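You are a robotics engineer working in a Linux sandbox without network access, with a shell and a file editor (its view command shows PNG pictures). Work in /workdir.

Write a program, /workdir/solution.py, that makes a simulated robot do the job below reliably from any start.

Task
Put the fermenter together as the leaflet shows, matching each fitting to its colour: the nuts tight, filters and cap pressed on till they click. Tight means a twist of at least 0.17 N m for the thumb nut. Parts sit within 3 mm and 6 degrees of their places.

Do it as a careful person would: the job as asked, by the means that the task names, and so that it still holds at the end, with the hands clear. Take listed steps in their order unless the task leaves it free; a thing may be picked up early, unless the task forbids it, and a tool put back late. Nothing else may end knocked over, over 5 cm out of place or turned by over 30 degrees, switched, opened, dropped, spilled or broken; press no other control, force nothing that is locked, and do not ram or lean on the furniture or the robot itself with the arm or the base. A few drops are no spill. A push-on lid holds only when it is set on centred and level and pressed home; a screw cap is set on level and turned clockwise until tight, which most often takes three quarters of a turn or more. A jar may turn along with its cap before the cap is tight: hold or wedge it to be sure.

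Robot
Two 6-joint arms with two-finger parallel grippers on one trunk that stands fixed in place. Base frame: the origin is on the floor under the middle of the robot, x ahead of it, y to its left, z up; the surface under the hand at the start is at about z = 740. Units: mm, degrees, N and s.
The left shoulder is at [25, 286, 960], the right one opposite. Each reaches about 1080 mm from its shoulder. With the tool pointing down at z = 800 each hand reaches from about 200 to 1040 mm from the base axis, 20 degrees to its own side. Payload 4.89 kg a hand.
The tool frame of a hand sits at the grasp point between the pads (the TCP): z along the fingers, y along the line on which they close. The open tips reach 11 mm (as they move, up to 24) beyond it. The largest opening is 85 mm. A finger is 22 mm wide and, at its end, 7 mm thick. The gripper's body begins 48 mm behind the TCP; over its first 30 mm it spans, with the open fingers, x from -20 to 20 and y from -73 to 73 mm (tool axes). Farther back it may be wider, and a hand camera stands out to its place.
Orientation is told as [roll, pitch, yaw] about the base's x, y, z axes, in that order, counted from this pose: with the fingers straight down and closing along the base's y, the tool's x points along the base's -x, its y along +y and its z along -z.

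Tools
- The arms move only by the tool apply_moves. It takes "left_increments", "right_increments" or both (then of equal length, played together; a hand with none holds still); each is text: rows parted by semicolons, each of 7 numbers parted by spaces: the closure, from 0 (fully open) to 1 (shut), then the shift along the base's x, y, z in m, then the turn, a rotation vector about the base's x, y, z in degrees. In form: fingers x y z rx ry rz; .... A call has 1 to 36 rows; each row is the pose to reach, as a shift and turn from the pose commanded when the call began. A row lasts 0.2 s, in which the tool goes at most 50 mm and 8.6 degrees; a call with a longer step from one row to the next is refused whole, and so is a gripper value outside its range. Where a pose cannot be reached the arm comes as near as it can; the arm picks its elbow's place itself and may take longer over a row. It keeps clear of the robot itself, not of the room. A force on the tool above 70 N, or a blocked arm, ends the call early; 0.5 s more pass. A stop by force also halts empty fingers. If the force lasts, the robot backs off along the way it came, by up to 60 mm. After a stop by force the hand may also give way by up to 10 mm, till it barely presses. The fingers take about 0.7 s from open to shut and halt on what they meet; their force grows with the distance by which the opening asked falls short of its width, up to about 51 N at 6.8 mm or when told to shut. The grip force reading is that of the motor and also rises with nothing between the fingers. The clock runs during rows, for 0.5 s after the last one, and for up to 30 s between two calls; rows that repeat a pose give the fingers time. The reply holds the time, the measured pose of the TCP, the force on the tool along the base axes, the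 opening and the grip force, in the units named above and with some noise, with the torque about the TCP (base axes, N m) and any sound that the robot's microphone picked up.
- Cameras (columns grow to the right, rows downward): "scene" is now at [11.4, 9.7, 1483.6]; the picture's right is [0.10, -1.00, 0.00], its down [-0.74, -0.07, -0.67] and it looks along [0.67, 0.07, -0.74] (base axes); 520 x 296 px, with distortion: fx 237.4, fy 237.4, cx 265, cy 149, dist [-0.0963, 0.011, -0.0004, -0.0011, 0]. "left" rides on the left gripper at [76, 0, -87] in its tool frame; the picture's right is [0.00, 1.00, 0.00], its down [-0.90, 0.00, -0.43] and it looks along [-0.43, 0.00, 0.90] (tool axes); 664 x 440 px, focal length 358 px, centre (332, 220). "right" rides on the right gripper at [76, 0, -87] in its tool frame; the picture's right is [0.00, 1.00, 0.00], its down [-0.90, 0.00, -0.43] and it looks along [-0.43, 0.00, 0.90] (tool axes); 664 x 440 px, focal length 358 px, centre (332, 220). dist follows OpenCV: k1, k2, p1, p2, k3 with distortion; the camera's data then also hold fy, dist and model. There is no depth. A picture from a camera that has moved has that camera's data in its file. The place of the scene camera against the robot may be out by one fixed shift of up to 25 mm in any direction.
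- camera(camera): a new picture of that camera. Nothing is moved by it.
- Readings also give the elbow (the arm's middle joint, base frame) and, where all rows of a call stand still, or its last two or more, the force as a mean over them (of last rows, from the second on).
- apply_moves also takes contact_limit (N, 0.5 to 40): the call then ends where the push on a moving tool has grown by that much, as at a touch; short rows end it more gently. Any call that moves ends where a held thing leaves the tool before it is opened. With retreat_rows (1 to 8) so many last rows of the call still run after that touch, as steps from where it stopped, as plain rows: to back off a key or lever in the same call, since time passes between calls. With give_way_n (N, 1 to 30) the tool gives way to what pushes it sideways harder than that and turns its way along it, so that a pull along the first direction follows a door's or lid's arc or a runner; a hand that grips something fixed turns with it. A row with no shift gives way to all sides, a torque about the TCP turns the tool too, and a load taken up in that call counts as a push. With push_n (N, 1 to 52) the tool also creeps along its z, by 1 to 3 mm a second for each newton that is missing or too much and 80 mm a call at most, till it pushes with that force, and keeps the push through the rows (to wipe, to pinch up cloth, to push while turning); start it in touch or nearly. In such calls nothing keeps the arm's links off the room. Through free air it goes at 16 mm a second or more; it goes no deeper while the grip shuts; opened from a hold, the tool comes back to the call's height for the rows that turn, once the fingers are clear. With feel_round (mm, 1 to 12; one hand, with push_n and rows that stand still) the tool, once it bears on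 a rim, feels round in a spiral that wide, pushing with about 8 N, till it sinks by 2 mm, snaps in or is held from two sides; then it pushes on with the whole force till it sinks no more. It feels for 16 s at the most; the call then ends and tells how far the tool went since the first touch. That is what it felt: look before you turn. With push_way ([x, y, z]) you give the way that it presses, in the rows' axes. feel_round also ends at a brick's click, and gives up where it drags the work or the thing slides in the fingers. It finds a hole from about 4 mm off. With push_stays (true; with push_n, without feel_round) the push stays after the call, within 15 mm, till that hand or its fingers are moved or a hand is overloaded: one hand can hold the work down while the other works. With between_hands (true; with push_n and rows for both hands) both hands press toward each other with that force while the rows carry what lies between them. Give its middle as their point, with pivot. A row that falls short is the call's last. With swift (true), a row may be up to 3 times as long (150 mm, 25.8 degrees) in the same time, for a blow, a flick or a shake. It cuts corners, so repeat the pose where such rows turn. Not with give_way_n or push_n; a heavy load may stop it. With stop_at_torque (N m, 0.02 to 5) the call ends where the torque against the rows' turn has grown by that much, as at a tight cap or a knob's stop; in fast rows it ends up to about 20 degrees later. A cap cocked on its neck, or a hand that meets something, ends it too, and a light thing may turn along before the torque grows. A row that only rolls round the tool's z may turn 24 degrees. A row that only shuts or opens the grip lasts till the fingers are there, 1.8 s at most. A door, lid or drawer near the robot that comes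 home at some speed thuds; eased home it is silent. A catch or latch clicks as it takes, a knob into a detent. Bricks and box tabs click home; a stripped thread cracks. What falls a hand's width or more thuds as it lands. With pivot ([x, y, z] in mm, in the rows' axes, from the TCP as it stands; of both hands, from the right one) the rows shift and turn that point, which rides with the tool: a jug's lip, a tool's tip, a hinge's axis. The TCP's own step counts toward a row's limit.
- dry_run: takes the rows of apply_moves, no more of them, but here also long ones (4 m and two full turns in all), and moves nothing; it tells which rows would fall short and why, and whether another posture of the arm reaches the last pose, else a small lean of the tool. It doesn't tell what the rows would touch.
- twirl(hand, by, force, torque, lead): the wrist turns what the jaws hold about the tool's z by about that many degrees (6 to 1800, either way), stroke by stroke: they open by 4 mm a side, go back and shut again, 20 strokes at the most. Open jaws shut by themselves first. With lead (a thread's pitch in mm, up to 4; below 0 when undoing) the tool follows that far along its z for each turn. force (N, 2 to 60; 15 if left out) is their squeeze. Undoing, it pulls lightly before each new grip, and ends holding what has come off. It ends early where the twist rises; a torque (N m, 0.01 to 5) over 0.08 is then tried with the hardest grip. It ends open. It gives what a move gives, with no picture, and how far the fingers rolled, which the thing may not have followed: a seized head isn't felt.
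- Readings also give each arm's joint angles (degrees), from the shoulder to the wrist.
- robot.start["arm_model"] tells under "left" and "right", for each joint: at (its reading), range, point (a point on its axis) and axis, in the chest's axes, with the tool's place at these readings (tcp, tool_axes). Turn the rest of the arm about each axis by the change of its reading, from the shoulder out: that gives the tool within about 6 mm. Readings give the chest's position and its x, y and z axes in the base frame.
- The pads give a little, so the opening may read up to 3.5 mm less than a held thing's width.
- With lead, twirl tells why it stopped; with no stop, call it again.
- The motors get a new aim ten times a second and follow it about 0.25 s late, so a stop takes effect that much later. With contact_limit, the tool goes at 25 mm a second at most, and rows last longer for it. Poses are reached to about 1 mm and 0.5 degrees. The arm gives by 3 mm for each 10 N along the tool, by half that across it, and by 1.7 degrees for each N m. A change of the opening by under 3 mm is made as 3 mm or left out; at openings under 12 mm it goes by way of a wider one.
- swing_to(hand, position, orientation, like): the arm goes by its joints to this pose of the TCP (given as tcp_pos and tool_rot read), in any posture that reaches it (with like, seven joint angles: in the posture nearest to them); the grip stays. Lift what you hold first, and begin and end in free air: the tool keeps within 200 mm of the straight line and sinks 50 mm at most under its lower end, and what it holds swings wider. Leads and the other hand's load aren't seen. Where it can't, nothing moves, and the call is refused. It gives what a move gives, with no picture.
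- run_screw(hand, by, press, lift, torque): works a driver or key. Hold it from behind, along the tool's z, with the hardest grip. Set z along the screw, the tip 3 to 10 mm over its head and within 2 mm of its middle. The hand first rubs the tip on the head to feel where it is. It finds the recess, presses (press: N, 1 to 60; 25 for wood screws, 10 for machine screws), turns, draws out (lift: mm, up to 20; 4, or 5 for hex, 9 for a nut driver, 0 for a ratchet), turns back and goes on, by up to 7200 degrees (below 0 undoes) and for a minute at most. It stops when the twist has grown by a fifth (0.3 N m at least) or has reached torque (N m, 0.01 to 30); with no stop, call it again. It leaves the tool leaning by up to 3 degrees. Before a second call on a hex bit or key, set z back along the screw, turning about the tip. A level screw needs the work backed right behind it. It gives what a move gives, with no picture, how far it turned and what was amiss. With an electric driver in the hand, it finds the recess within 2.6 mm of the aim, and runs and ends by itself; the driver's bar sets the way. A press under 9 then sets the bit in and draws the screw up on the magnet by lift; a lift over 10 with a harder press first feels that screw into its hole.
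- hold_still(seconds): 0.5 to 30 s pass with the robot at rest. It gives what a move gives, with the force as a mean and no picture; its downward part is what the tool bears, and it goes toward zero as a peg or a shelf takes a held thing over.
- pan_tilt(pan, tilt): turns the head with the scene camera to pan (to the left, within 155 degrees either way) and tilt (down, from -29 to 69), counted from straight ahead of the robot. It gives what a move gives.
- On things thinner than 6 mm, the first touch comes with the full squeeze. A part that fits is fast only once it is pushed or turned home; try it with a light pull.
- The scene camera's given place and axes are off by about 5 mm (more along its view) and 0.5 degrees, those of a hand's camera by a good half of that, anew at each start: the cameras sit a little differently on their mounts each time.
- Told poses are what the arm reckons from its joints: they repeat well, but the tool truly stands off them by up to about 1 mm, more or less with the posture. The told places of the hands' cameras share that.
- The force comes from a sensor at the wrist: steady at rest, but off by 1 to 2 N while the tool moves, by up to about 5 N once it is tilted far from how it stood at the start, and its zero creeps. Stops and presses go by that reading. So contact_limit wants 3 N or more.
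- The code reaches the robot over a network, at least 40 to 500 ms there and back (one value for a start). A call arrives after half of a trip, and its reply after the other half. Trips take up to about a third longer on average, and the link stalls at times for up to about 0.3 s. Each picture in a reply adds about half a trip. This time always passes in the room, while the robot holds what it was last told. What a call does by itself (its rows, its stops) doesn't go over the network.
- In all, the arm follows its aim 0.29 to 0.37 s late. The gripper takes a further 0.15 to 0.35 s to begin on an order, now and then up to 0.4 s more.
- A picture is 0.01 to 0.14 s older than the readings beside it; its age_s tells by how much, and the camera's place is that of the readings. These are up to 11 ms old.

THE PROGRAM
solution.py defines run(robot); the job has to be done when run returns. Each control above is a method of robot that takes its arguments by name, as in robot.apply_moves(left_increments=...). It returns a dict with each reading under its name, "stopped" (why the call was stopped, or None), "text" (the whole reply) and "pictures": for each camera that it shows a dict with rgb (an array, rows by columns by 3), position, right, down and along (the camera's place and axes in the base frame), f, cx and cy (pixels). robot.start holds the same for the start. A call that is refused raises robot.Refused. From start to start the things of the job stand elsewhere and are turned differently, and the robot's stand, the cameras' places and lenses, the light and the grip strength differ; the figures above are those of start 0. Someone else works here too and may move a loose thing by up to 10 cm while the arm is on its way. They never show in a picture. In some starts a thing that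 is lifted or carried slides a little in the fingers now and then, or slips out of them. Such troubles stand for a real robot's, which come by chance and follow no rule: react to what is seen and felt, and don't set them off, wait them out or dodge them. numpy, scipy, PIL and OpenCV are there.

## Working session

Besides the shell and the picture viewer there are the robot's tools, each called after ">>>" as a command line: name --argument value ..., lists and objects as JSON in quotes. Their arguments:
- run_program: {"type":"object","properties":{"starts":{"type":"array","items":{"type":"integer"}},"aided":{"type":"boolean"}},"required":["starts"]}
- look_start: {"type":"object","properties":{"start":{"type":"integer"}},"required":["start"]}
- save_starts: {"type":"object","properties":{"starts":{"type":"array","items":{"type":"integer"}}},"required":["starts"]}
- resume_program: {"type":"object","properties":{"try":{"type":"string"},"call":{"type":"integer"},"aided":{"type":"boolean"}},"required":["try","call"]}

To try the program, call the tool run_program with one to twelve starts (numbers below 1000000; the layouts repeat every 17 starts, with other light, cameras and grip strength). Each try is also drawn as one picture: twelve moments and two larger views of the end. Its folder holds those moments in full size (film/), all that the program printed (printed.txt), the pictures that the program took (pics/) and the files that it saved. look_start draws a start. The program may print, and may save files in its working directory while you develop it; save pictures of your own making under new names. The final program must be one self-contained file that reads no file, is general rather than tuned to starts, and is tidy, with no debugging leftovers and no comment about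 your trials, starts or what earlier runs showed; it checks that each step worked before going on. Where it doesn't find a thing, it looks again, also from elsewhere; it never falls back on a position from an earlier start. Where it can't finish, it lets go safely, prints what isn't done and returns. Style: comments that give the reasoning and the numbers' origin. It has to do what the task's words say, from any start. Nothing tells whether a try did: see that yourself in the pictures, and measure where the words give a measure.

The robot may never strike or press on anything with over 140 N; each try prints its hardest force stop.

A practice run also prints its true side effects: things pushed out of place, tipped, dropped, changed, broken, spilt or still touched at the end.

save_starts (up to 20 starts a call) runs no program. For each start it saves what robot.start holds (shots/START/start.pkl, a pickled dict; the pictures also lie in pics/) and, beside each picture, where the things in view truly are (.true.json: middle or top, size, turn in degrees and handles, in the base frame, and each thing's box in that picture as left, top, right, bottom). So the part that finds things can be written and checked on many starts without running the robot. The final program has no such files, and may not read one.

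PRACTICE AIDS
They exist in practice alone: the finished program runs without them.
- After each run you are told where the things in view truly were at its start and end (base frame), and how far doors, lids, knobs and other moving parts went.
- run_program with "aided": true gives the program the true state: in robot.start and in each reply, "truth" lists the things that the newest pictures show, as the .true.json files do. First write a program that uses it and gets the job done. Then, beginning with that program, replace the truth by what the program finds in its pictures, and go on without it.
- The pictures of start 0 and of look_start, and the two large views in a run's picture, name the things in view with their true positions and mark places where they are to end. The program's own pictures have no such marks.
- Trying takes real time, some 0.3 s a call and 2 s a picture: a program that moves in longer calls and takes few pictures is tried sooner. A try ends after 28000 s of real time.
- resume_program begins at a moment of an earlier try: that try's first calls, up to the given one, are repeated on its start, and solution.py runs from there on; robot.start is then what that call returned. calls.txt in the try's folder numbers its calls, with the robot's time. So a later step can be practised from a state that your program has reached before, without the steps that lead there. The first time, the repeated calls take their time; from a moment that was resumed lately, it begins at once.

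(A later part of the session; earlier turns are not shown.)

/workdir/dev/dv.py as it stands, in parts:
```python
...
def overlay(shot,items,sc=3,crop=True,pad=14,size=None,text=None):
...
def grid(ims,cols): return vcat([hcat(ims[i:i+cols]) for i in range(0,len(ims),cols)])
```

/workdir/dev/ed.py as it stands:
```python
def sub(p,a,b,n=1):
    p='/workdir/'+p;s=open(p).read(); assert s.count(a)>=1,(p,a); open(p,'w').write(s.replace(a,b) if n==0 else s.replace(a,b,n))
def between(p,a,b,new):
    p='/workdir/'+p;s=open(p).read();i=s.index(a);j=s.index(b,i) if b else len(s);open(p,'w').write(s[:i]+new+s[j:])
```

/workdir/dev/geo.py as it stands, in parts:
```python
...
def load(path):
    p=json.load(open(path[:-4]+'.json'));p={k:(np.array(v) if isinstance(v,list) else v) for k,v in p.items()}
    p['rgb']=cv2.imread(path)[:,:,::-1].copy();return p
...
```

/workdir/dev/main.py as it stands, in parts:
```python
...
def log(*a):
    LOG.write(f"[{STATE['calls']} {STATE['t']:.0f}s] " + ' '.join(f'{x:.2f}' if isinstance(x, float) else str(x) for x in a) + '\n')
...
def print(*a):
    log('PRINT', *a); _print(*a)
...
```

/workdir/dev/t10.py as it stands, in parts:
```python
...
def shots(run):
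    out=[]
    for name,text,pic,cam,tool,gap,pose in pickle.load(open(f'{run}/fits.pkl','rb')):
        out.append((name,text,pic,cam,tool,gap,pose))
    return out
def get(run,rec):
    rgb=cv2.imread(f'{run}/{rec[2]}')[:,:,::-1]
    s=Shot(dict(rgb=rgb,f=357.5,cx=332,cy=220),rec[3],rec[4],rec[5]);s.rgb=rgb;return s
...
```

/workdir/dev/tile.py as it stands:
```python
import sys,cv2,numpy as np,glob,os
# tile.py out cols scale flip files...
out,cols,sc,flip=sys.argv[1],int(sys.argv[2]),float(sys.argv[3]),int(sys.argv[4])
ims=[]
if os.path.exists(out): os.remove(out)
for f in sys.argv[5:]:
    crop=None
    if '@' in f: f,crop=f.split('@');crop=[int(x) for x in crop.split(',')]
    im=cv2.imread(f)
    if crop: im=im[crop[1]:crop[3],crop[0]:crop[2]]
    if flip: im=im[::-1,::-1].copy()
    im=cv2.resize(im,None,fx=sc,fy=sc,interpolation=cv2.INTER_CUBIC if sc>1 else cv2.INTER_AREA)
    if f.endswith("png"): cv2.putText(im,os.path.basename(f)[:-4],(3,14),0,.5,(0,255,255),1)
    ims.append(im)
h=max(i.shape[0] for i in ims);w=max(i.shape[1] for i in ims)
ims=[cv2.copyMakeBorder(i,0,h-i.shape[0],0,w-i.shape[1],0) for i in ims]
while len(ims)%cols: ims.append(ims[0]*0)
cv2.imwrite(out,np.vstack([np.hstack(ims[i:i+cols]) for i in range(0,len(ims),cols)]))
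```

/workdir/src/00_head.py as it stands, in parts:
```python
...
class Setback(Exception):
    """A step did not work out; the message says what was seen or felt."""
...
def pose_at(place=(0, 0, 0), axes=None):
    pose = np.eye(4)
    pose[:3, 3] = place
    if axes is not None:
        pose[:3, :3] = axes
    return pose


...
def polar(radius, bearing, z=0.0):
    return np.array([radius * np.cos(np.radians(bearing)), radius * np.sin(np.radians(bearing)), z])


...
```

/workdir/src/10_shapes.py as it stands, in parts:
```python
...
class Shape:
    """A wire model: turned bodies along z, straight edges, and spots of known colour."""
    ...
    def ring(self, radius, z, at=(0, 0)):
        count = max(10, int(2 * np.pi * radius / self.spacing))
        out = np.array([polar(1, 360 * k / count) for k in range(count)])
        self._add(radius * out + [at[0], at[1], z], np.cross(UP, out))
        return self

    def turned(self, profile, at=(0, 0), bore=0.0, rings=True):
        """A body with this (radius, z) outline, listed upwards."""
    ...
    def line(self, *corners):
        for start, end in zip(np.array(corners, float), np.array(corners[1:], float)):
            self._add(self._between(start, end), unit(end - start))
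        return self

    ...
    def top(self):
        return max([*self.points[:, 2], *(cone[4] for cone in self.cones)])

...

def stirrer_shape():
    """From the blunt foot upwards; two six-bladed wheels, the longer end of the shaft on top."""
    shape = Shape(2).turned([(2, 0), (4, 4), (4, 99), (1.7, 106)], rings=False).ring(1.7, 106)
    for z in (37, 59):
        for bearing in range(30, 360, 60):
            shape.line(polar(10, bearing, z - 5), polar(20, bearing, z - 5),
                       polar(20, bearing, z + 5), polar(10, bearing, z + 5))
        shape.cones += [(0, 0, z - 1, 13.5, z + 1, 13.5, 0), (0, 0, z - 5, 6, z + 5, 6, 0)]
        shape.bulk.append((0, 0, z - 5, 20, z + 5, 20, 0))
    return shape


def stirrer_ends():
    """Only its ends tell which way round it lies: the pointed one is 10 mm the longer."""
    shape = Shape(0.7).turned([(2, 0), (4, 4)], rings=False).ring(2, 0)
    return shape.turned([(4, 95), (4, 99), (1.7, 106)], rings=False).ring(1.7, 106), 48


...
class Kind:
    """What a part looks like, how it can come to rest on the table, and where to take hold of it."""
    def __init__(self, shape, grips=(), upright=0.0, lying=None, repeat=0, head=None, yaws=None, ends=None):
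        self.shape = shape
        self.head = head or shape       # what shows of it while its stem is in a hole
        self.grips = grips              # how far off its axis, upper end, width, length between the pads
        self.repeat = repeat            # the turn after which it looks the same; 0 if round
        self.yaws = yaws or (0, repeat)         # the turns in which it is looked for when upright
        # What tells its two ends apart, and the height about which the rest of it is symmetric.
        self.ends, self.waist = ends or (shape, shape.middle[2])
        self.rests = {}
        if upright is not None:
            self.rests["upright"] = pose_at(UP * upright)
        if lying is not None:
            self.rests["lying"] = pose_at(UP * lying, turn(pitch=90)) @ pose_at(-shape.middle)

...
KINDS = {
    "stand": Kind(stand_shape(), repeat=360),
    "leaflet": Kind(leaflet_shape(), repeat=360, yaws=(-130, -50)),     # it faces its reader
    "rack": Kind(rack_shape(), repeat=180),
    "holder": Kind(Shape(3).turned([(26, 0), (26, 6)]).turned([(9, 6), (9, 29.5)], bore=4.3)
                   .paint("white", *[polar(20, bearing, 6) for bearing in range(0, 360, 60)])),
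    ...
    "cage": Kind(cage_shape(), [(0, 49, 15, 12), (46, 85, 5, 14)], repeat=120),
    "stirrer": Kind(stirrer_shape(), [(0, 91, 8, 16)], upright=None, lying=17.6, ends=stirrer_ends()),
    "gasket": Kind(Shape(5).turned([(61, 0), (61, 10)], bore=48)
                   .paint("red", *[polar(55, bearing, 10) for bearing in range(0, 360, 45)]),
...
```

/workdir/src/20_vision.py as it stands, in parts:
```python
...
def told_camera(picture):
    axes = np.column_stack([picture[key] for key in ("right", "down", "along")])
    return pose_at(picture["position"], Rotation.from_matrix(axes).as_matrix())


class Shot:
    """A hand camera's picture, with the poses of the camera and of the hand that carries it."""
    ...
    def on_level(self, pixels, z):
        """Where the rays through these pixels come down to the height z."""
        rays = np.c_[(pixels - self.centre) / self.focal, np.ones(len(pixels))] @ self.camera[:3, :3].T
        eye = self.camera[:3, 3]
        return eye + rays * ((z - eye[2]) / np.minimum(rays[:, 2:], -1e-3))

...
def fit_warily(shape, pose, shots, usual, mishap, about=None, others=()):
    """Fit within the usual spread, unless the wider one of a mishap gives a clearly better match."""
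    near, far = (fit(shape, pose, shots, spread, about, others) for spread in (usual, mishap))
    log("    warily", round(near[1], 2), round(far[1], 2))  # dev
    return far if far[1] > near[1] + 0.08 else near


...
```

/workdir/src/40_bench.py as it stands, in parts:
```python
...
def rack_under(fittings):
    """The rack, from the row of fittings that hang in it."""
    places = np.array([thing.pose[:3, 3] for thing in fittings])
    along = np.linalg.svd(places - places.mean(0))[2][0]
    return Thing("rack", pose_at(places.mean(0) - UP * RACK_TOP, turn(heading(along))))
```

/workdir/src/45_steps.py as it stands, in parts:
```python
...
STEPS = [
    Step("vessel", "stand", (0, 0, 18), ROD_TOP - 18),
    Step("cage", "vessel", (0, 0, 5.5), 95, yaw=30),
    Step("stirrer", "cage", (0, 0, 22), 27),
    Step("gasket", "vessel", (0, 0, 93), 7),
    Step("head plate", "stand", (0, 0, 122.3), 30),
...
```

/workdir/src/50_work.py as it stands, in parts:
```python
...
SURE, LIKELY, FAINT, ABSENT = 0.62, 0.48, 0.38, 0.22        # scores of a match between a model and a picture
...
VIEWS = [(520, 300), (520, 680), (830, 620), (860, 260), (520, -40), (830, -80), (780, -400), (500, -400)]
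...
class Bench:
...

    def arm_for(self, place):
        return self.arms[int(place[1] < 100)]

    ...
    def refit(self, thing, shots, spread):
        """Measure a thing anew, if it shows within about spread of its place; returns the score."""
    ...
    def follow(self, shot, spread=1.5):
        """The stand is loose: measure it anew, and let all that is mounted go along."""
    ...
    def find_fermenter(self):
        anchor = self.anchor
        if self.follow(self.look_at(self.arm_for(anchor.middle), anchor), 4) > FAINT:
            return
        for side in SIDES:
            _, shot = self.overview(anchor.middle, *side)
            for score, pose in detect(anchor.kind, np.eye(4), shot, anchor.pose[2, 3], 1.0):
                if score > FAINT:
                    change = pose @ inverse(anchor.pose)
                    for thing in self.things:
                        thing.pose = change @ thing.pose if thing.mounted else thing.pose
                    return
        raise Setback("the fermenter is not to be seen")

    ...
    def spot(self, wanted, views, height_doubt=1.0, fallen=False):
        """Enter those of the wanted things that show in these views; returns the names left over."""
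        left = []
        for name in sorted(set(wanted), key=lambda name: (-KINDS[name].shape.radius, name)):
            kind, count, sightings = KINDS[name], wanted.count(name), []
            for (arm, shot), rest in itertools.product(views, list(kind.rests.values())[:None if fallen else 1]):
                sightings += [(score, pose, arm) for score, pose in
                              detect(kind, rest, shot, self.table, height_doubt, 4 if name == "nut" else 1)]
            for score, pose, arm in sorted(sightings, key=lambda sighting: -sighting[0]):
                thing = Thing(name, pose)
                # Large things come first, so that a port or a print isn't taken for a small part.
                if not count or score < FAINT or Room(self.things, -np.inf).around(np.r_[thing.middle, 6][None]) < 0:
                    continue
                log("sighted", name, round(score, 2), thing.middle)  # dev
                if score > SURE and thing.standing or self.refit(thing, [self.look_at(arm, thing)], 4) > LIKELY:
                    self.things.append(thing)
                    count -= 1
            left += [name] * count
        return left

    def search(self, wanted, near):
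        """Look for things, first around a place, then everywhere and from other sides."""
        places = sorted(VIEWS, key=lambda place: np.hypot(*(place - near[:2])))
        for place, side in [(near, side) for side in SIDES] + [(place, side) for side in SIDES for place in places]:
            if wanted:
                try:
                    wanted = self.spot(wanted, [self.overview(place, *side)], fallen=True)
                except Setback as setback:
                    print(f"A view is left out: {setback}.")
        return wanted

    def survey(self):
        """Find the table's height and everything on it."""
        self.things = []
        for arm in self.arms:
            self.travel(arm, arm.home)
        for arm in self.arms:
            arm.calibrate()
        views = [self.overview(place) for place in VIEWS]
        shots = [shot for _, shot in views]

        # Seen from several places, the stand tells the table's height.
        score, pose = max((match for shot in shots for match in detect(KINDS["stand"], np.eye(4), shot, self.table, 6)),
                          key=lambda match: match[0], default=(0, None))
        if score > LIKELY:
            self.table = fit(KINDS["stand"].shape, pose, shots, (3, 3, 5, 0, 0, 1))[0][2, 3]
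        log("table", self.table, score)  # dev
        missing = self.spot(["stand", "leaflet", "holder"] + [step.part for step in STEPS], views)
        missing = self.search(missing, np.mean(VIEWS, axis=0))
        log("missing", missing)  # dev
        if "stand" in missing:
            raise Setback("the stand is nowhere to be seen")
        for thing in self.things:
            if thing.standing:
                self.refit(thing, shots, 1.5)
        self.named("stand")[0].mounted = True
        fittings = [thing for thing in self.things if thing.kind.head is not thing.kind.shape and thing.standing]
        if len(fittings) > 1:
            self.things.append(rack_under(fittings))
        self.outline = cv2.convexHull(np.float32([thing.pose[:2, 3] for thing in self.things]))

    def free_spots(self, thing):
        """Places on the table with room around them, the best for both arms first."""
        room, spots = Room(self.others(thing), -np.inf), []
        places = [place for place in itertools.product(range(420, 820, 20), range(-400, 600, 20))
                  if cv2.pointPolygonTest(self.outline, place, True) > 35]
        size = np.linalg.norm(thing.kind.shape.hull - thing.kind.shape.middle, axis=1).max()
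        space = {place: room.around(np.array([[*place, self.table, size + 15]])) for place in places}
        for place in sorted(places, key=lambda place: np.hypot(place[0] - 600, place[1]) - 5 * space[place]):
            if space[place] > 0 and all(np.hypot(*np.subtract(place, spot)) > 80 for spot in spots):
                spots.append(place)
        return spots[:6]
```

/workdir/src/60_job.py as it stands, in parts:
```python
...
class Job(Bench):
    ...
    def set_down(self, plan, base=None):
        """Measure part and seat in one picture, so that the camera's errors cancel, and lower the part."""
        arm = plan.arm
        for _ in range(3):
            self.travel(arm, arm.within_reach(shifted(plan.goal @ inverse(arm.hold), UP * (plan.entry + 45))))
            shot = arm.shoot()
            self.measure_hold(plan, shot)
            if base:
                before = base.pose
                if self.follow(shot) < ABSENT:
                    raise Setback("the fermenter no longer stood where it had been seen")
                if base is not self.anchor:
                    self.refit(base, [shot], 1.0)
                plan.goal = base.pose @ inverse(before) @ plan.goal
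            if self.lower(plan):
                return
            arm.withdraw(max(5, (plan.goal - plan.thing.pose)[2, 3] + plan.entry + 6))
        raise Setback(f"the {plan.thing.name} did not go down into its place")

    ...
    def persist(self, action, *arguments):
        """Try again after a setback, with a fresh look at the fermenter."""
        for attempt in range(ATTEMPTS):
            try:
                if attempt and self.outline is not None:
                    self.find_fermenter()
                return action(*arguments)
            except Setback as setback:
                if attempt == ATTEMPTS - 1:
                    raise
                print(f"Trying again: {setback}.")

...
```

View /workdir/v/a.png

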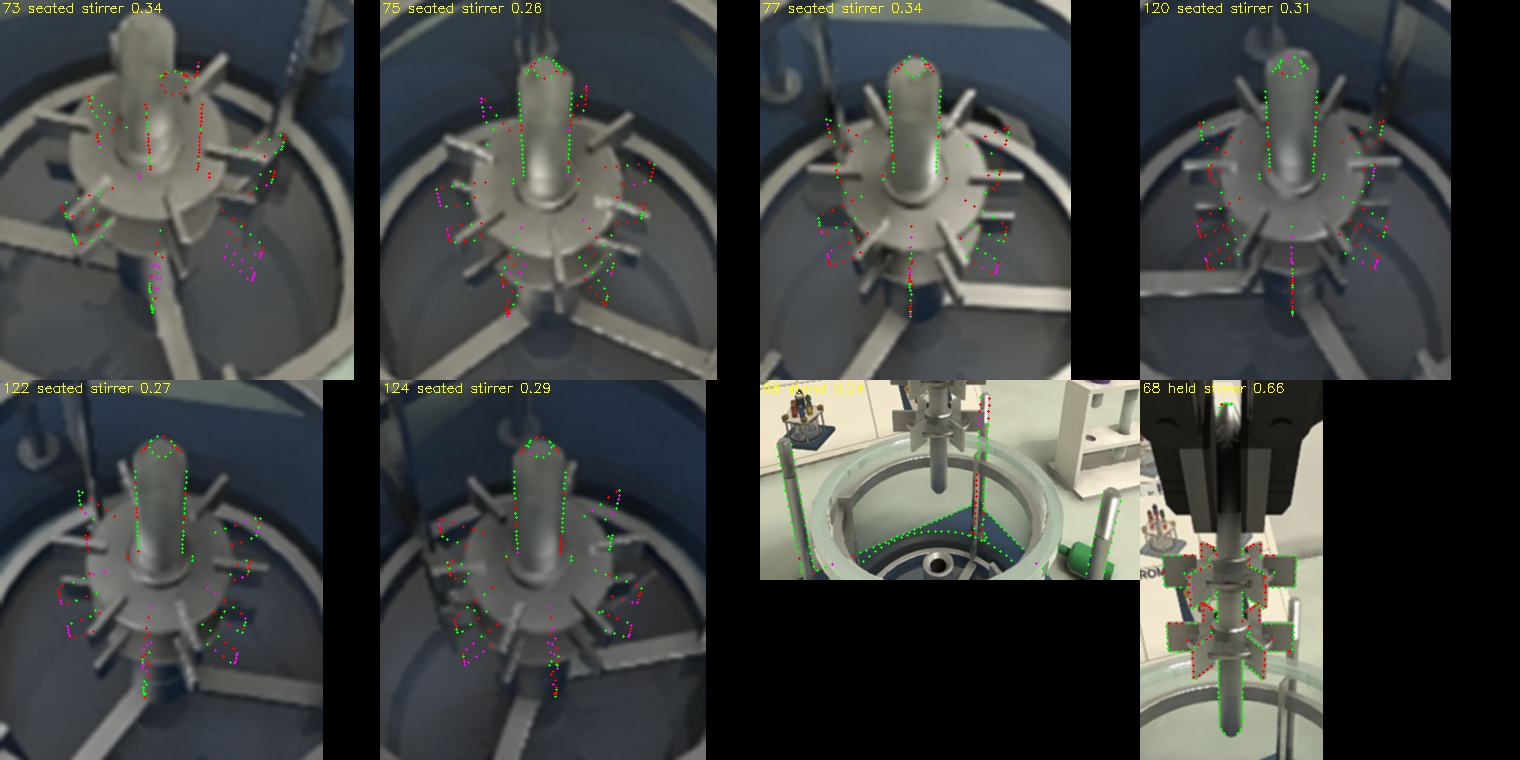

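```bash
cd /workdir && grep -A1 -E "^#(34[5-9]|35[0-7]) " runs/012_start109/raw.txt | cut -c1-700 | grep -v '^--'; ls runs/012_start109/film | head -30
```

```text
#345 apply_moves {'right_increments': '12 rows .. 0.00000 -0.27863 0.00572 0.00004 0.00627 0.02935 -6.01936'}
time_s: 1092.2 | tcp_pos: [443.7, -384.3, 1073.6] | tool_rot: [-0.3, 10.2, -14.9] | contact_force: [-0.2, -1.8, -0.6] | mean force: [-0.41, -1.94, -0.6] | ft_torque: [0.24, -0.02, -0.05] | finger_gap: 85.2 | gripper_force: 0.1 | joint angles: [-14.9, -11.3, 0.0, 108.2, 86.7, 90.3, 0.0] STOP=None []
#346 camera {'camera': 'right'}
taken STOP=None ['taken']
#347 apply_moves {'right_increments': '15 rows .. 0.00000 -0.20495 -0.14468 -0.21546 -3.53731 -3.90615 -56.22785'}
time_s: 1097.9 | tcp_pos: [248.4, -522.0, 882.2] | tool_rot: [0.2, 5.3, -68.6] | contact_force: [-0.3, -1.6, -0.6] | ft_torque: [0.2, -0.05, -0.02] | finger_gap: 85.2 | gripper_force: 0.0 | joint angles: [-67.5, -39.7, 0.0, 152.9, 107.9, 89.7, 1.1] | right hand out of reach, approached as far as the arm can: row 11 (row 11: the arm would meet the robot's body; short by 15.0 mm and 3.0 degrees) STOP=None ['right hand out of reach, approached as far as the arm can']
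#348 apply_moves {'right_increments': '16 rows .. 0.00000 0.13160 -0.02400 0.23780 -3.34816 -4.53146 68.55779'}
time_s: 1102.1 | tcp_pos: [380.0, -546.2, 1120.7] | tool_rot: [-0.1, -0.1, -0.1] | contact_force: [-0.5, -0.8, -0.3] | mean force: [-0.54, -0.87, -0.04] | ft_torque: [0.11, -0.06, 0.0] | finger_gap: 85.2 | gripper_force: 0.1 | joint angles: [-44.4, -24.4, 0.0, 112.1, 87.9, 90.0, -44.3] STOP=None []
#349 apply_moves {'left_increments': '12 rows .. 0.00000 0.08208 -0.24862 -0.04626 -0.15321 9.99922 1.75118'}
time_s: 1105.4 | tcp_pos: [462.1, 296.9, 1074.1] | tool_rot: [0.0, 10.0, 1.8] | contact_force: [-0.8, 1.0, -0.2] | mean force: [-0.78, 0.7, -0.06] | ft_torque: [-0.13, -0.07, 0.04] | finger_gap: 85.2 | gripper_force: 0.1 | joint angles: [-1.6, -6.3, 0.0, 104.0, 87.7, 90.0, 0.2] STOP=None []
#350 camera {'camera': 'left'}
taken STOP=None ['taken']
#351 apply_moves {'left_increments': '15 rows .. 0.00000 0.31538 0.29818 -0.00011 -0.00000 0.00000 22.49373'}
time_s: 1111.8 | tcp_pos: [777.2, 595.6, 1073.4] | tool_rot: [0.0, 10.0, 24.4] | contact_force: [-0.9, 0.3, -0.1] | mean force: [-0.76, 0.15, -0.11] | ft_torque: [-0.04, -0.11, 0.03] | finger_gap: 85.2 | gripper_force: 0.1 | joint angles: [-24.2, 41.4, 0.0, 41.2, 72.6, 90.0, 0.1] STOP=None []
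#352 camera {'camera': 'left'}
taken STOP=None ['taken']
#353 apply_moves {'left_increments': '12 rows .. 0.00000 -0.29842 0.04352 0.00010 -0.00000 0.00000 19.87416'}
time_s: 1117.4 | tcp_pos: [479.0, 639.1, 1073.6] | tool_rot: [-0.1, 10.2, 44.4] | contact_force: [-0.7, 0.0, -0.5] | mean force: [-0.63, 0.33, -0.48] | ft_torque: [-0.02, -0.08, 0.02] | finger_gap: 85.2 | gripper_force: 0.0 | joint angles: [-44.2, 1.3, 0.0, 96.8, 87.9, 89.8, 0.2] STOP=None []
#354 camera {'camera': 'left'}
taken STOP=None ['taken']
#355 apply_moves {'left_increments': '16 rows .. 0.00000 -0.18115 0.32625 -0.21590 4.54792 -2.39657 35.23328'}
time_s: 1123.3 | tcp_pos: [307.0, 945.7, 882.9] | tool_rot: [0.2, 5.7, 78.2] | contact_force: [-0.6, -0.9, 1.0] | ft_torque: [0.05, -0.06, 0.08] | finger_gap: 85.2 | gripper_force: 0.1 | joint angles: [-78.1, 22.8, 0.0, 101.1, 118.1, 90.2, 0.1] | stops so far: 1, the hardest at 98 N | stopped in row 13 (left hand): the force on the tool passed its limit at 98 N (the readings are from after the stop); the commanded pose is now the measured one STOP=stopped in row 13 (left hand): the force on the tool passed its limit at 98 N (the readings are from after the stop); the commanded pose is now the measured one ['stops so far', 'stopped in row 13 (left hand)']
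#356 apply_moves {'left_increments': '17 rows .. 0.00000 0.07300 -0.39970 0.23710 3.72173 -4.92241 -78.12118'}
time_s: 1127.7 | tcp_pos: [380.2, 545.5, 1120.2] | tool_rot: [-0.2, 0.2, -0.2] | contact_force: [-0.3, 1.2, -0.4] | mean force: [-0.38, 0.79, -0.28] | ft_torque: [-0.17, -0.04, -0.01] | finger_gap: 85.2 | gripper_force: 0.1 | joint angles: [-44.4, -24.1, 0.0, 112.0, 87.6, 90.0, -44.5] | stops so far: 1, the hardest at 98 N STOP=None ['stops so far']
#357 apply_moves {'right_increments': '20 rows .. 0.00000 0.36401 0.37561 -0.03750 -17.56948 9.22191 123.85315'}
time_s: 1132.9 | tcp_pos: [743.8, -170.5, 1083.5] | tool_rot: [-0.1, 16.2, 124.6] | contact_force: [-0.8, 0.2, 0.2] | ft_torque: [-0.03, -0.07, 0.02] | finger_gap: 85.2 | gripper_force: 0.0 | joint angles: [14.5, 29.6, 0.0, 63.9, 99.3, 105.1, -111.0] | stops so far: 1, the hardest at 98 N STOP=None ['stops so far']
00_0s.png
01_48s.png
02_135s.png
03_212s.png
04_304s.png
05_433s.png
06_679s.png
07_938s.png
08_1162s.png
09_1369s.png
10_1695s.png
11_1987s.png
```

```bash
cd /workdir && python3 - <<'EOF'
import json,glob,numpy as np
P={}
for f in glob.glob('shots/*/pics/*.true.json'):
    d=json.load(open(f))
    items=d if isinstance(d,list) else d.get('things',d)
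    for t in items:
        p=t.get('middle') or t.get('top')
        P.setdefault(t.get('name'),[]).append(p)
for k,v in P.items():
    v=np.array(v);print(k,len(v),v.min(0),v.max(0))
EOF
python3 dev/tile.py v/a.png 2 1 0 runs/012_start109/p0354.png runs/012_start109/film/08_1162s.png
```

```text
Traceback (most recent call last):
  File "<stdin>", line 10, in <module>
TypeError: '<=' not supported between instances of 'NoneType' and 'NoneType'
```

View /workdir/v/a.png

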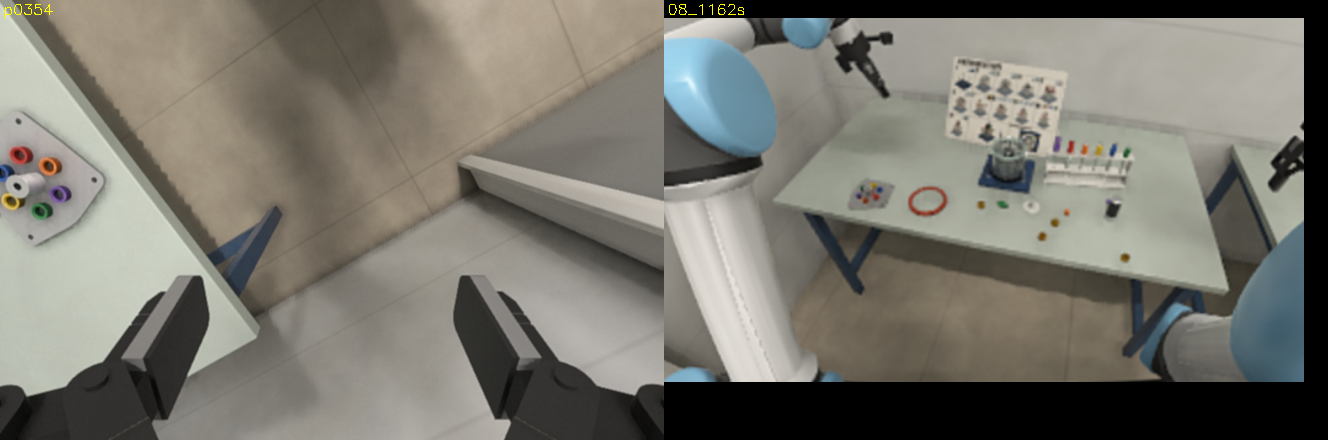

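```bash
cd /workdir && ls runs/012_start109/pics | head -5; ls runs/012_start109/pics | wc -l; cat shots/7/pics/000_scene.true.json | head -c 900; cat dev/dv.py dev/t10.py; ls shots
```

```text
000_left.json
000_left.png
000_right.json
000_right.png
000_scene.json
474
{"time_s": 0.0, "things": [{"name": "fermenter stand", "centre": [831.0, -63.0, 802.0], "size": [170.0, 156.0, 142.0], "yaw": 77.0, "tilt": 0, "foot_top_z": [731.0, 873.0], "box": [264, 100, 304, 146]}, {"name": "glass vessel", "centre": [879.0, 165.0, 781.0], "size": [114.0, 114.0, 100.0], "yaw": -77.0, "tilt": 0, "foot_top_z": [731.0, 831.0], "box": [226, 103, 249, 132]}, {"name": "baffle cage", "centre": [1007.0, 362.0, 776.0], "size": [98.0, 98.0, 90.0], "yaw": 110.0, "tilt": 0, "foot_top_z": [731.0, 821.0]}, {"name": "stirrer", "centre": [681.0, 184.0, 748.0], "size": [40.0, 35.0, 106.0], "yaw": -159.0, "tilt": 90, "foot_top_z": [722.0, 774.0], "box": [218, 146, 241, 156]}, {"name": "gasket", "centre": [706.0, 195.0, 736.0], "size": [122.0, 122.0, 10.0], "yaw": -81.0, "tilt": 0, "foot_top_z": [731.0, 741.0], "box": [215, 139, 242, 160]}, {"name": "head plate", "centre": [738.0, 387.import glob,sys,json,pickle,time,os
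HERE=os.path.dirname(os.path.abspath(__file__))
for f in sorted(glob.glob(HERE+'/../src/*.py')): exec(compile(open(f).read(),f,'exec'))
from geo import load,hcat,vcat
log=print
show=lambda *a:None
np.set_printoptions(precision=2,suppress=True,linewidth=170)
MOUNT=pose_at([76,0,-87],np.array([[0,1,0],[-.902,0,-.4317],[-.4317,0,.902]]).T)
def mkshot(p,gap=85):
    c=told_camera(p);s=Shot(p,c,c@inverse(MOUNT),gap);s.rgb=p['rgb'];return s
def overlay(shot,items,sc=3,crop=True,pad=14,size=None,text=None):
    im=np.clip(getattr(shot,'rgb',shot.image),0,255).astype(np.uint8)[:,:,::-1]
    px=[];cols=[]
    for it in items:
        v=Outline(it[0],it[1],shot,it[2] if len(it)>2 else ())
        if not len(v.points): continue
        v.match(it[1],2.0);m=v.misses(it[1])
        px.append(v.pixels(it[1]));cols+=[(0,255,0) if abs(a)<0.7 and w>0 else (0,0,255) if w>0 else (255,0,255) for a,w in zip(m,v.weights)]
    px=np.vstack(px) if px else np.array([[0,0],[663,439.]])
    lo=np.maximum(px.min(0)-pad,0).astype(int) if crop else np.array([0,0]);hi=np.minimum(px.max(0)+pad,shot.size).astype(int) if crop else shot.size
    if size: sc=size/max(hi-lo)
    im=cv2.resize(im[lo[1]:hi[1],lo[0]:hi[0]],None,fx=sc,fy=sc,interpolation=cv2.INTER_CUBIC)
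    for p,c in zip(px,cols): cv2.circle(im,tuple(np.rint((p-lo+.5)*sc-.5).astype(int)),1 if sc>1.3 else 0,c,-1)
    im=im[::-1,::-1].copy()
    if text: cv2.putText(im,text,(2,12),0,.42,(0,255,255),1)
    return im
def grid(ims,cols): return vcat([hcat(ims[i:i+cols]) for i in range(0,len(ims),cols)])
from dv import *
def shots(run):
    out=[]
    for name,text,pic,cam,tool,gap,pose in pickle.load(open(f'{run}/fits.pkl','rb')):
        out.append((name,text,pic,cam,tool,gap,pose))
    return out
def get(run,rec):
    rgb=cv2.imread(f'{run}/{rec[2]}')[:,:,::-1]
    s=Shot(dict(rgb=rgb,f=357.5,cx=332,cy=220),rec[3],rec[4],rec[5]);s.rgb=rgb;return s
if __name__=='__main__':
  for st in (1,12,5):
    run=f'../runs/010_start{st}';R=shots(run);plate=None;seen=set();rows=[]
    print(st,[json.load(open(f)).get('f') for f in sorted(glob.glob(run+'/pics/*.json'))[3:6]])
    go=False
    for r in R:
        if 'held_temperature' in r[0]: go=True
        if r[1].startswith('head plate'): plate=r[6]
        if not go or r[2] in seen: continue
        seen.add(r[2]);s=get(run,r)
        if np.linalg.norm(s.tool[:2,3]-plate[:2,3])>90: continue
        p,sc=fit(KINDS['head plate'].shape,plate,[s],(2,2,2,0,0,1))
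        if sc>.5: rows.append((r[0],sc,p[:3,3],heading(-s.tool[:3,0]),angle(s.tool[:3,2],-UP),s.tool[2,3]-p[2,3],(inverse(s.tool)@s.camera)[0,3]))
    m=np.mean([x[2] for x in rows],0)
    for x in sorted(rows,key=lambda x:(round(x[6],1),x[3])): print(f'{x[0][:24]:24} {x[1]:.2f} {x[2]-m} yaw {x[3]:.0f} lean {x[4]:.0f} h {x[5]:.0f} mount {x[6]:.1f}')
0
1
10
11
12
13
14
15
16
17
18
2
24
27
3
34
4
41
5
6
7
8
9
```

```bash
cd /workdir && python3 - <<'EOF'
import json,glob,numpy as np
P={}
for s in range(17):
  Q={}
  for f in glob.glob(f'shots/{s}/pics/*.true.json'):
    for t in json.load(open(f))['things']:
        Q[t['name']+str(t['centre'][:2])]=t['centre'][:2]
        P.setdefault(t['name'],[]).append(t['centre'][:2])
  v=np.array(list(Q.values()));print(s,v.min(0),v.max(0))
EOF
python3 dev/tile.py v/a.png 4 0.85 0 $(for s in $(seq 0 16); do echo shots/$s/pics/000_scene.png; done)
```

```text
0 [ 525. -336.] [867. 491.]
1 [ 461. -446.] [930. 458.]
2 [ 433. -255.] [829. 646.]
3 [ 452. -270.] [822. 558.]
4 [ 542. -211.] [870. 582.]
5 [ 427. -361.] [910. 472.]
6 [ 318. -291.] [697. 514.]
7 [ 483. -430.] [1007.  387.]
8 [ 623. -240.] [897. 660.]
9 [ 408. -116.] [784. 820.]
10 [ 622. -336.] [926. 452.]
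11 [399. -36.] [785. 745.]
12 [ 439. -272.] [772. 634.]
13 [ 514. -261.] [864. 639.]
14 [ 525. -545.] [963. 410.]
15 [ 488. -550.] [850. 310.]
16 [ 513. -229.] [852. 634.]
```

View /workdir/v/a.png

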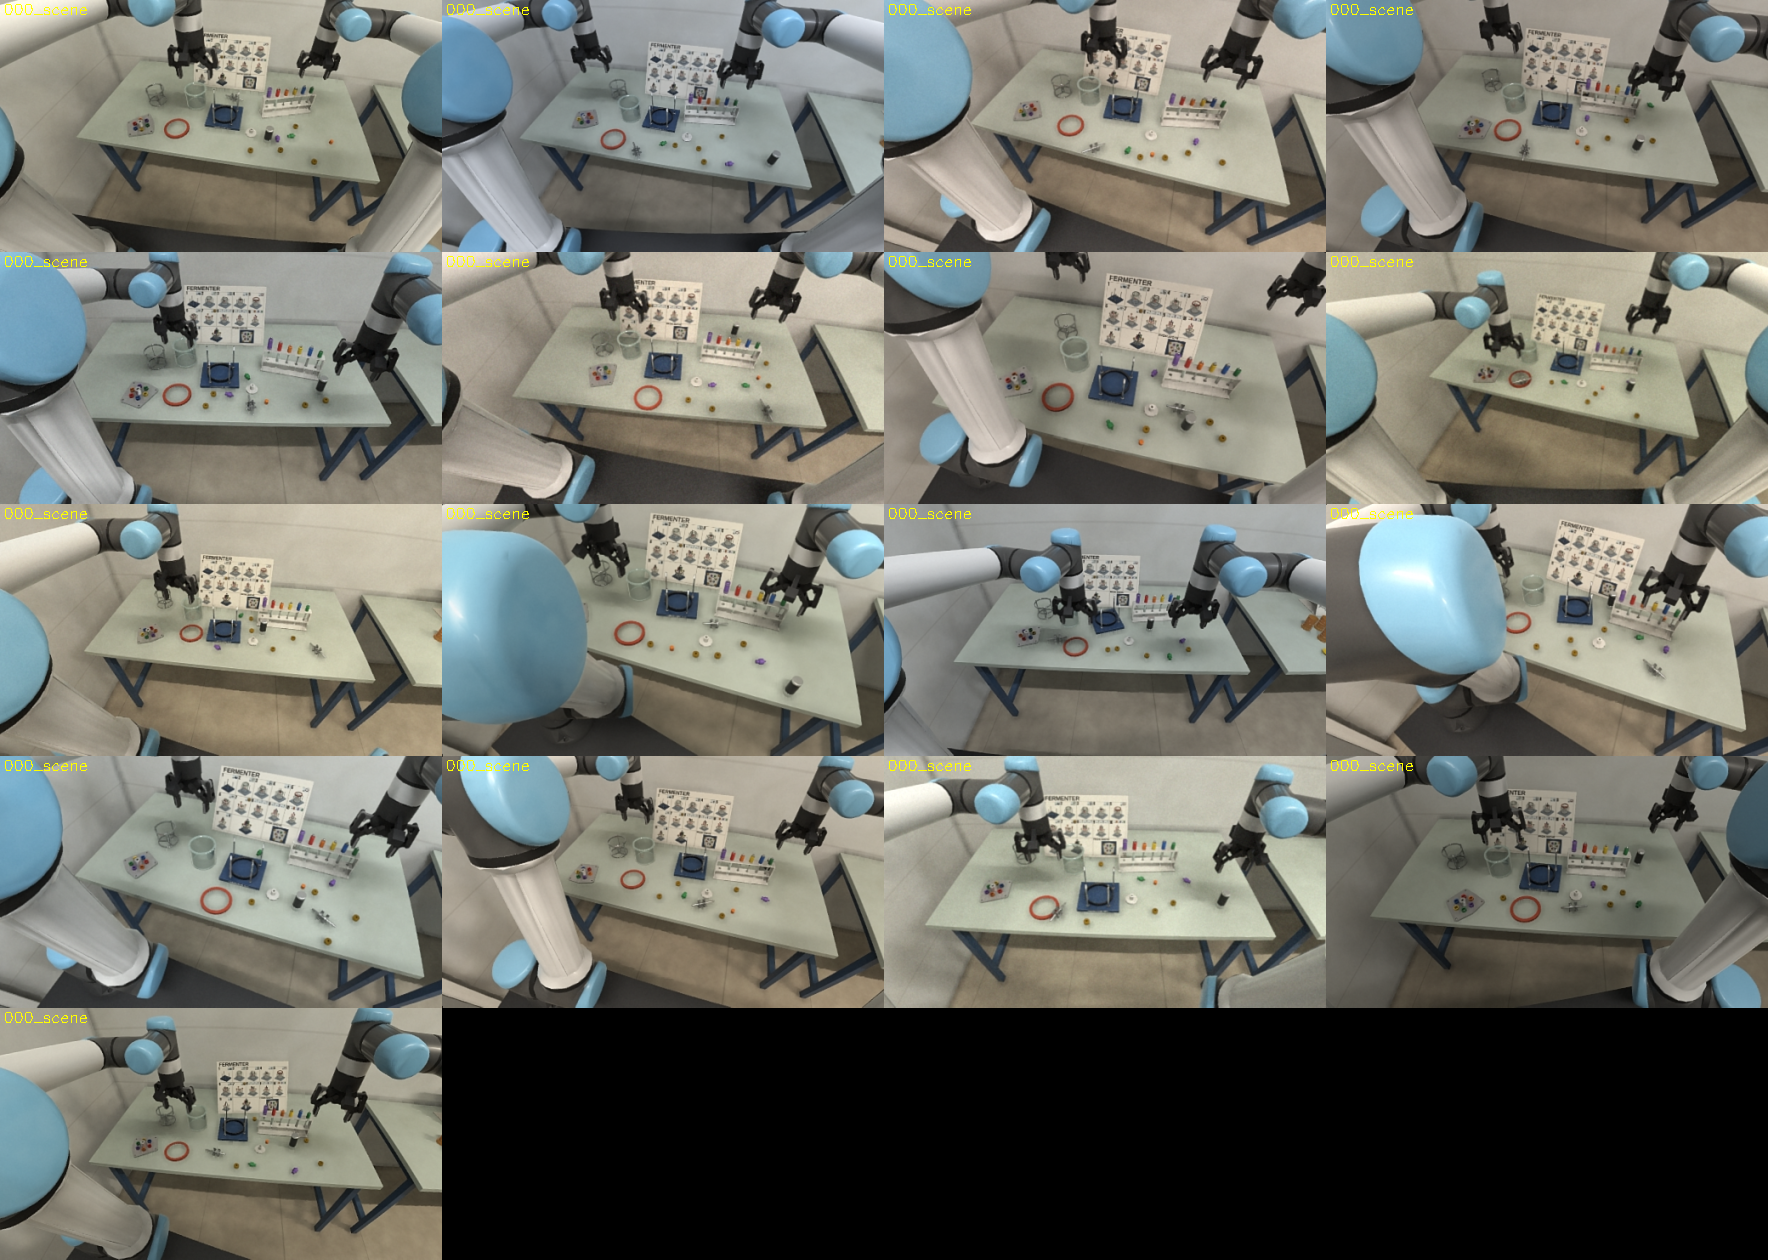

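```bash
cd /workdir/dev && cat > t18.py <<'EOF'
from dv import *
run='../runs/012_start109'
ref=cv2.imread(run+'/p0354.png')
for f in sorted(glob.glob(run+'/pics/*left.png')):
    if np.abs(cv2.imread(f).astype(int)-ref).mean()<1: break
print(f);j=json.load(open(f[:-4]+'.json'));print(j)
j['rgb']=ref[:,:,::-1]
s=Shot(j,told_camera(j))
print('wall foot',s.on_level(np.array([[262,318],[470,195.]]),0))
print('table',s.on_level(np.array([[5,0],[258,325.],[90,439]]),738))
print('cabinet foot',s.on_level(np.array([[490,155],[663,55.]]),0))
EOF
python3 t18.py; cd ..; python3 - <<'EOF'
import json,glob,numpy as np
for s in range(17):
  Q={}
  for f in glob.glob(f'shots/{s}/pics/*.true.json'):
    for t in json.load(open(f))['things']:
        Q[t['name']]=t['centre'][:2]+[t['yaw']]
  print(s,[Q.get(k) for k in ('leaflet','fermenter stand','head plate','baffle cage')])
EOF
```

```text
../runs/012_start109/pics/403_left.png
{'position': [436.4, 597.6, 1172.5], 'right': [-0.7, 0.7141, -0.0019], 'down': [0.6884, 0.6754, 0.2648], 'along': [0.1904, 0.1841, -0.9643], 'f': 357.5, 'cx': 332.0, 'cy': 220.0, 'age_s': 0.097}
wall foot [[1115.59  902.      0.  ]
 [ 283.78 1091.86    0.  ]]
table [[ 593.6   256.69  738.  ]
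 [ 700.02  713.64  738.  ]
 [1025.83  660.74  738.  ]]
cabinet foot [[ 153.78 1036.13    0.  ]
 [-399.33 1174.76    0.  ]]
0 [None, [724.0, 82.0, -94.0], [628.0, 491.0, -153.0], [822.0, 465.0, -174.0]]
1 [None, [724.0, 47.0, -101.0], [716.0, 458.0, 103.0], [930.0, 315.0, -6.0]]
2 [None, [703.0, 208.0, -81.0], [541.0, 646.0, 120.0], [723.0, 548.0, 122.0]]
3 [None, [680.0, 185.0, -86.0], [517.0, 513.0, 3.0], [822.0, 558.0, -48.0]]
4 [None, [745.0, 257.0, -76.0], [542.0, 563.0, -95.0], [746.0, 582.0, -109.0]]
5 [None, [612.0, 140.0, -85.0], [513.0, 421.0, -72.0], [673.0, 472.0, -19.0]]
6 [None, [468.0, 130.0, -86.0], [375.0, 514.0, -141.0], [697.0, 419.0, -73.0]]
7 [None, [831.0, -63.0, 77.0], [738.0, 387.0, -8.0], [1007.0, 362.0, 110.0]]
8 [None, [742.0, 232.0, -79.0], [623.0, 614.0, 129.0], [885.0, 660.0, 58.0]]
9 [None, [684.0, 406.0, -68.0], [408.0, 769.0, 127.0], [656.0, 820.0, -10.0]]
10 [None, [865.0, 50.0, 19.0], [736.0, 452.0, -72.0], [919.0, 405.0, -76.0]]
11 [None, [672.0, 367.0, 27.0], [399.0, 731.0, 38.0], [580.0, 745.0, 116.0]]
12 [None, [617.0, 190.0, -87.0], [496.0, 634.0, 60.0], [674.0, 593.0, 82.0]]
13 [None, [779.0, 124.0, 4.0], [580.0, 639.0, 98.0], [782.0, 539.0, -11.0]]
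14 [None, [648.0, -48.0, -99.0], [750.0, 410.0, -2.0], [963.0, 300.0, -56.0]]
15 [None, [684.0, -83.0, -106.0], [589.0, 250.0, 126.0], [850.0, 310.0, 154.0]]
16 [None, [764.0, 230.0, 14.0], [513.0, 634.0, 33.0], [726.0, 623.0, -69.0]]
```

```bash
cd /workdir/dev && python3 - <<'EOF'
from ed import *
between('src/10_shapes.py', "def stirrer_shape():", "def stirrer_ends", '''def stirrer_shape(blades=True):
    """From the blunt foot upwards; two six-bladed wheels, the longer end of the shaft on top.

    Lying, it rests on its blades; upright they may be turned any way, and are left out.
    """
    shape = Shape(2).turned([(2, 0), (4, 4), (4, 99), (1.7, 106)], rings=False).ring(1.7, 106)
    for z in (37, 59):
        for bearing in range(30, 360, 60) if blades else ():
            shape.line(polar(10, bearing, z - 5), polar(20, bearing, z - 5),
                       polar(20, bearing, z + 5), polar(10, bearing, z + 5))
        shape.cones += [(0, 0, z - 1, 14, z + 1, 14, 0), (0, 0, z - 5, 6, z + 5, 6, 0)]
        shape.bulk.append((0, 0, z - 5, 20, z + 5, 20, 0))
    return shape if blades else shape.ring(14, 60)


''')
sub('src/10_shapes.py', '''"stirrer": Kind(stirrer_shape(), [(0, 91, 8, 16)], upright=None, lying=17.6, ends=stirrer_ends()),''',
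'''"stirrer": Kind(stirrer_shape(), [(0, 91, 8, 16)], upright=None, lying=17.6,
                    head=stirrer_shape(blades=False), ends=stirrer_ends()),''')
sub('src/10_shapes.py', "# what shows of it while its stem is in a hole", "# what there is to go by while it stands in a hole")
sub('src/60_job.py', '''                before = base.pose
                if self.follow(shot) < ABSENT:
                    raise Setback("the fermenter no longer stood where it had been seen")
                if base is not self.anchor:
                    self.refit(base, [shot], 1.0)
''', '''                before, score = base.pose, self.follow(shot)
                if base is not self.anchor:
                    score = np.fmax(score, self.refit(base, [shot], 1.0))
                if score < ABSENT:
                    raise Setback("the fermenter no longer stood where it had been seen")
''')
sub('src/50_work.py', '''                log("sighted", name, round(score, 2), thing.middle)  # dev
''', '''                # No hand goes far from the other things for a doubtful match: walls may be there.
                if score < SURE and self.inside(thing.middle) < -200:
                    continue
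                log("sighted", name, round(score, 2), thing.middle)  # dev
''')
sub('src/50_work.py', '''    def arm_for(self, place):''', '''    def inside(self, place):
        """How far a place lies within the outline of the things as they first stood."""
        return -np.inf if self.outline is None else cv2.pointPolygonTest(self.outline, np.float32(place[:2]), True)

    def arm_for(self, place):''')
between('src/50_work.py', '''        missing = self.spot(["stand"''', '''        for thing in self.things:
            if thing.standing:''', '''        missing = self.spot(["stand", "leaflet", "holder"] + [step.part for step in STEPS], views)
        if len(self.things) > 2:
            self.outline = cv2.convexHull(np.float32([thing.pose[:2, 3] for thing in self.things]))
        log("missing", missing)  # dev
        missing = self.search(self.spot(missing, views), np.mean(VIEWS, axis=0))
        log("missing", missing)  # dev
        if "stand" in missing:
            raise Setback("the stand is nowhere to be seen")
''')
sub('src/50_work.py', "if thing.kind.head is not thing.kind.shape and thing.standing]", "if thing.kind.shape.foot < 0 and thing.standing]")
sub('src/50_work.py', '''            self.things.append(rack_under(fittings))
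        self.outline = cv2.convexHull(np.float32([thing.pose[:2, 3] for thing in self.things]))
''', '''            self.things.append(rack_under(fittings))
''')
sub('src/50_work.py', '''range(-400, 600, 20))
                  if cv2.pointPolygonTest(self.outline, place, True) > 35]''', '''range(-400, 600, 20))
                  if self.inside(place) > 35]''')
sub('src/50_work.py', '''        places = sorted(VIEWS, key=lambda place: np.hypot(*(place - near[:2])))
''', '''        places = sorted((place for place in VIEWS if self.inside(place) > -200),
                        key=lambda place: np.hypot(*(place - near[:2])))
''')
sub('src/60_job.py', "if attempt and self.outline is not None:", "if attempt and any(thing.mounted for thing in self.things):")
EOF
cat > t19.py <<'EOF'
from t10 import *
ims=[]
for st in (109,106):
    run=f'../runs/012_start{st}';R=shots(run)
    cage=[r for r in R if 'seated_cage' in r[0]][0]
    seat=cage[6]@pose_at((0,0,22))
    for r in [cage]+[r for r in R if 'seated_stirrer' in r[0]][:3]:
        s=get(run,r);sh=KINDS['stirrer'].head
        p,sc=fit_warily(sh,seat,[s],(1,1,.8,0,0,0),(3,3,4,5,5,0))
        print(r[0],sc,p[:3,3]-seat[:3,3]);ims.append(overlay(s,[(sh,p)],size=350,text=f'{sc:.2f}'))
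cv2.imwrite('../v/a.png',grid(ims,4))
EOF
python3 t19.py; head -40 ../runs/012_start109/log.txt | grep -E "sighted|table" | cut -c1-70
```

```text
    warily 0.26 0.4
o0086_027_seated_cage 0.39961346983909607 [ 0.29 -2.63 -1.34]
    warily 0.61 0.62
o0120_038_seated_stirrer 0.6129631996154785 [-0.29  0.41 -0.15]
    warily 0.6 0.61
o0122_040_seated_stirrer 0.6016438007354736 [0.07 0.6  0.11]
    warily 0.68 0.69
o0124_042_seated_stirrer 0.6764958500862122 [-0.19  0.25 -0.01]
    warily 0.05 0.19
o0059_017_seated_cage 0.1877380609512329 [-1.5  -8.23 -1.99]
    warily 0.63 0.64
o0073_024_seated_stirrer 0.6302295923233032 [ 0.13  0.14 -0.02]
    warily 0.7 0.7
o0075_026_seated_stirrer 0.6985135078430176 [0.1  0.64 0.19]
    warily 0.6 0.6
o0077_028_seated_stirrer 0.5992591977119446 [-0.1   0.09 -0.06]
[23 48s] table 738.74 0.82
[23 48s] sighted leaflet 0.87 [990.1 -23.5 784.3]
[23 48s] sighted stand 0.82 [832.5 -63.4 818.6]
[23 48s] sighted head plate 0.81 [738.6 391.  754.8]
[23 48s] sighted gasket 0.86 [707.8 194.8 743.4]
[23 48s] sighted vessel 0.73 [878.  166.3 788.8]
[23 48s] sighted cage 0.73 [1005.6  363.   784.1]
[23 48s] sighted holder 0.89 [ 680.5 -130.5  753.2]
[23 48s] sighted stirrer 0.57 [682.7 183.3 756.4]
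[25 84s] sighted motor 0.80 [ 636.4 -367.1  781.5]
[25 84s] sighted nut 0.93 [ 609.6 -193.6  747.7]
[25 84s] sighted nut 0.93 [ 483.5 -368.2  747.8]
[25 84s] sighted nut 0.89 [681.3  24.9 748.7]
[25 84s] sighted nut 0.88 [ 558.5 -150.1  748.5]
[25 84s] sighted air filter 0.74 [685.3 -39.3 749.7]
[27 90s] sighted exhaust filter 0.73 [ 696.4 -390.1  749.7]
[29 95s] sighted exhaust cooler 0.75 [ 818.1 -212.3  882.8]
[29 95s] sighted acidity probe 0.76 [ 813.3 -256.1  876.8]
[29 95s] sighted air pipe 0.76 [ 793.1 -431.4  871.8]
[29 95s] sighted oxygen probe 0.76 [ 798.2 -387.5  876.7]
[29 95s] sighted sampling pipe 0.75 [ 808.2 -299.9  871.6]
[29 95s] sighted temperature probe 0.73 [ 803.3 -343.9  873.7]
[29 95s] sighted cap 0.89 [ 651.8 -235.8  747.8]
```

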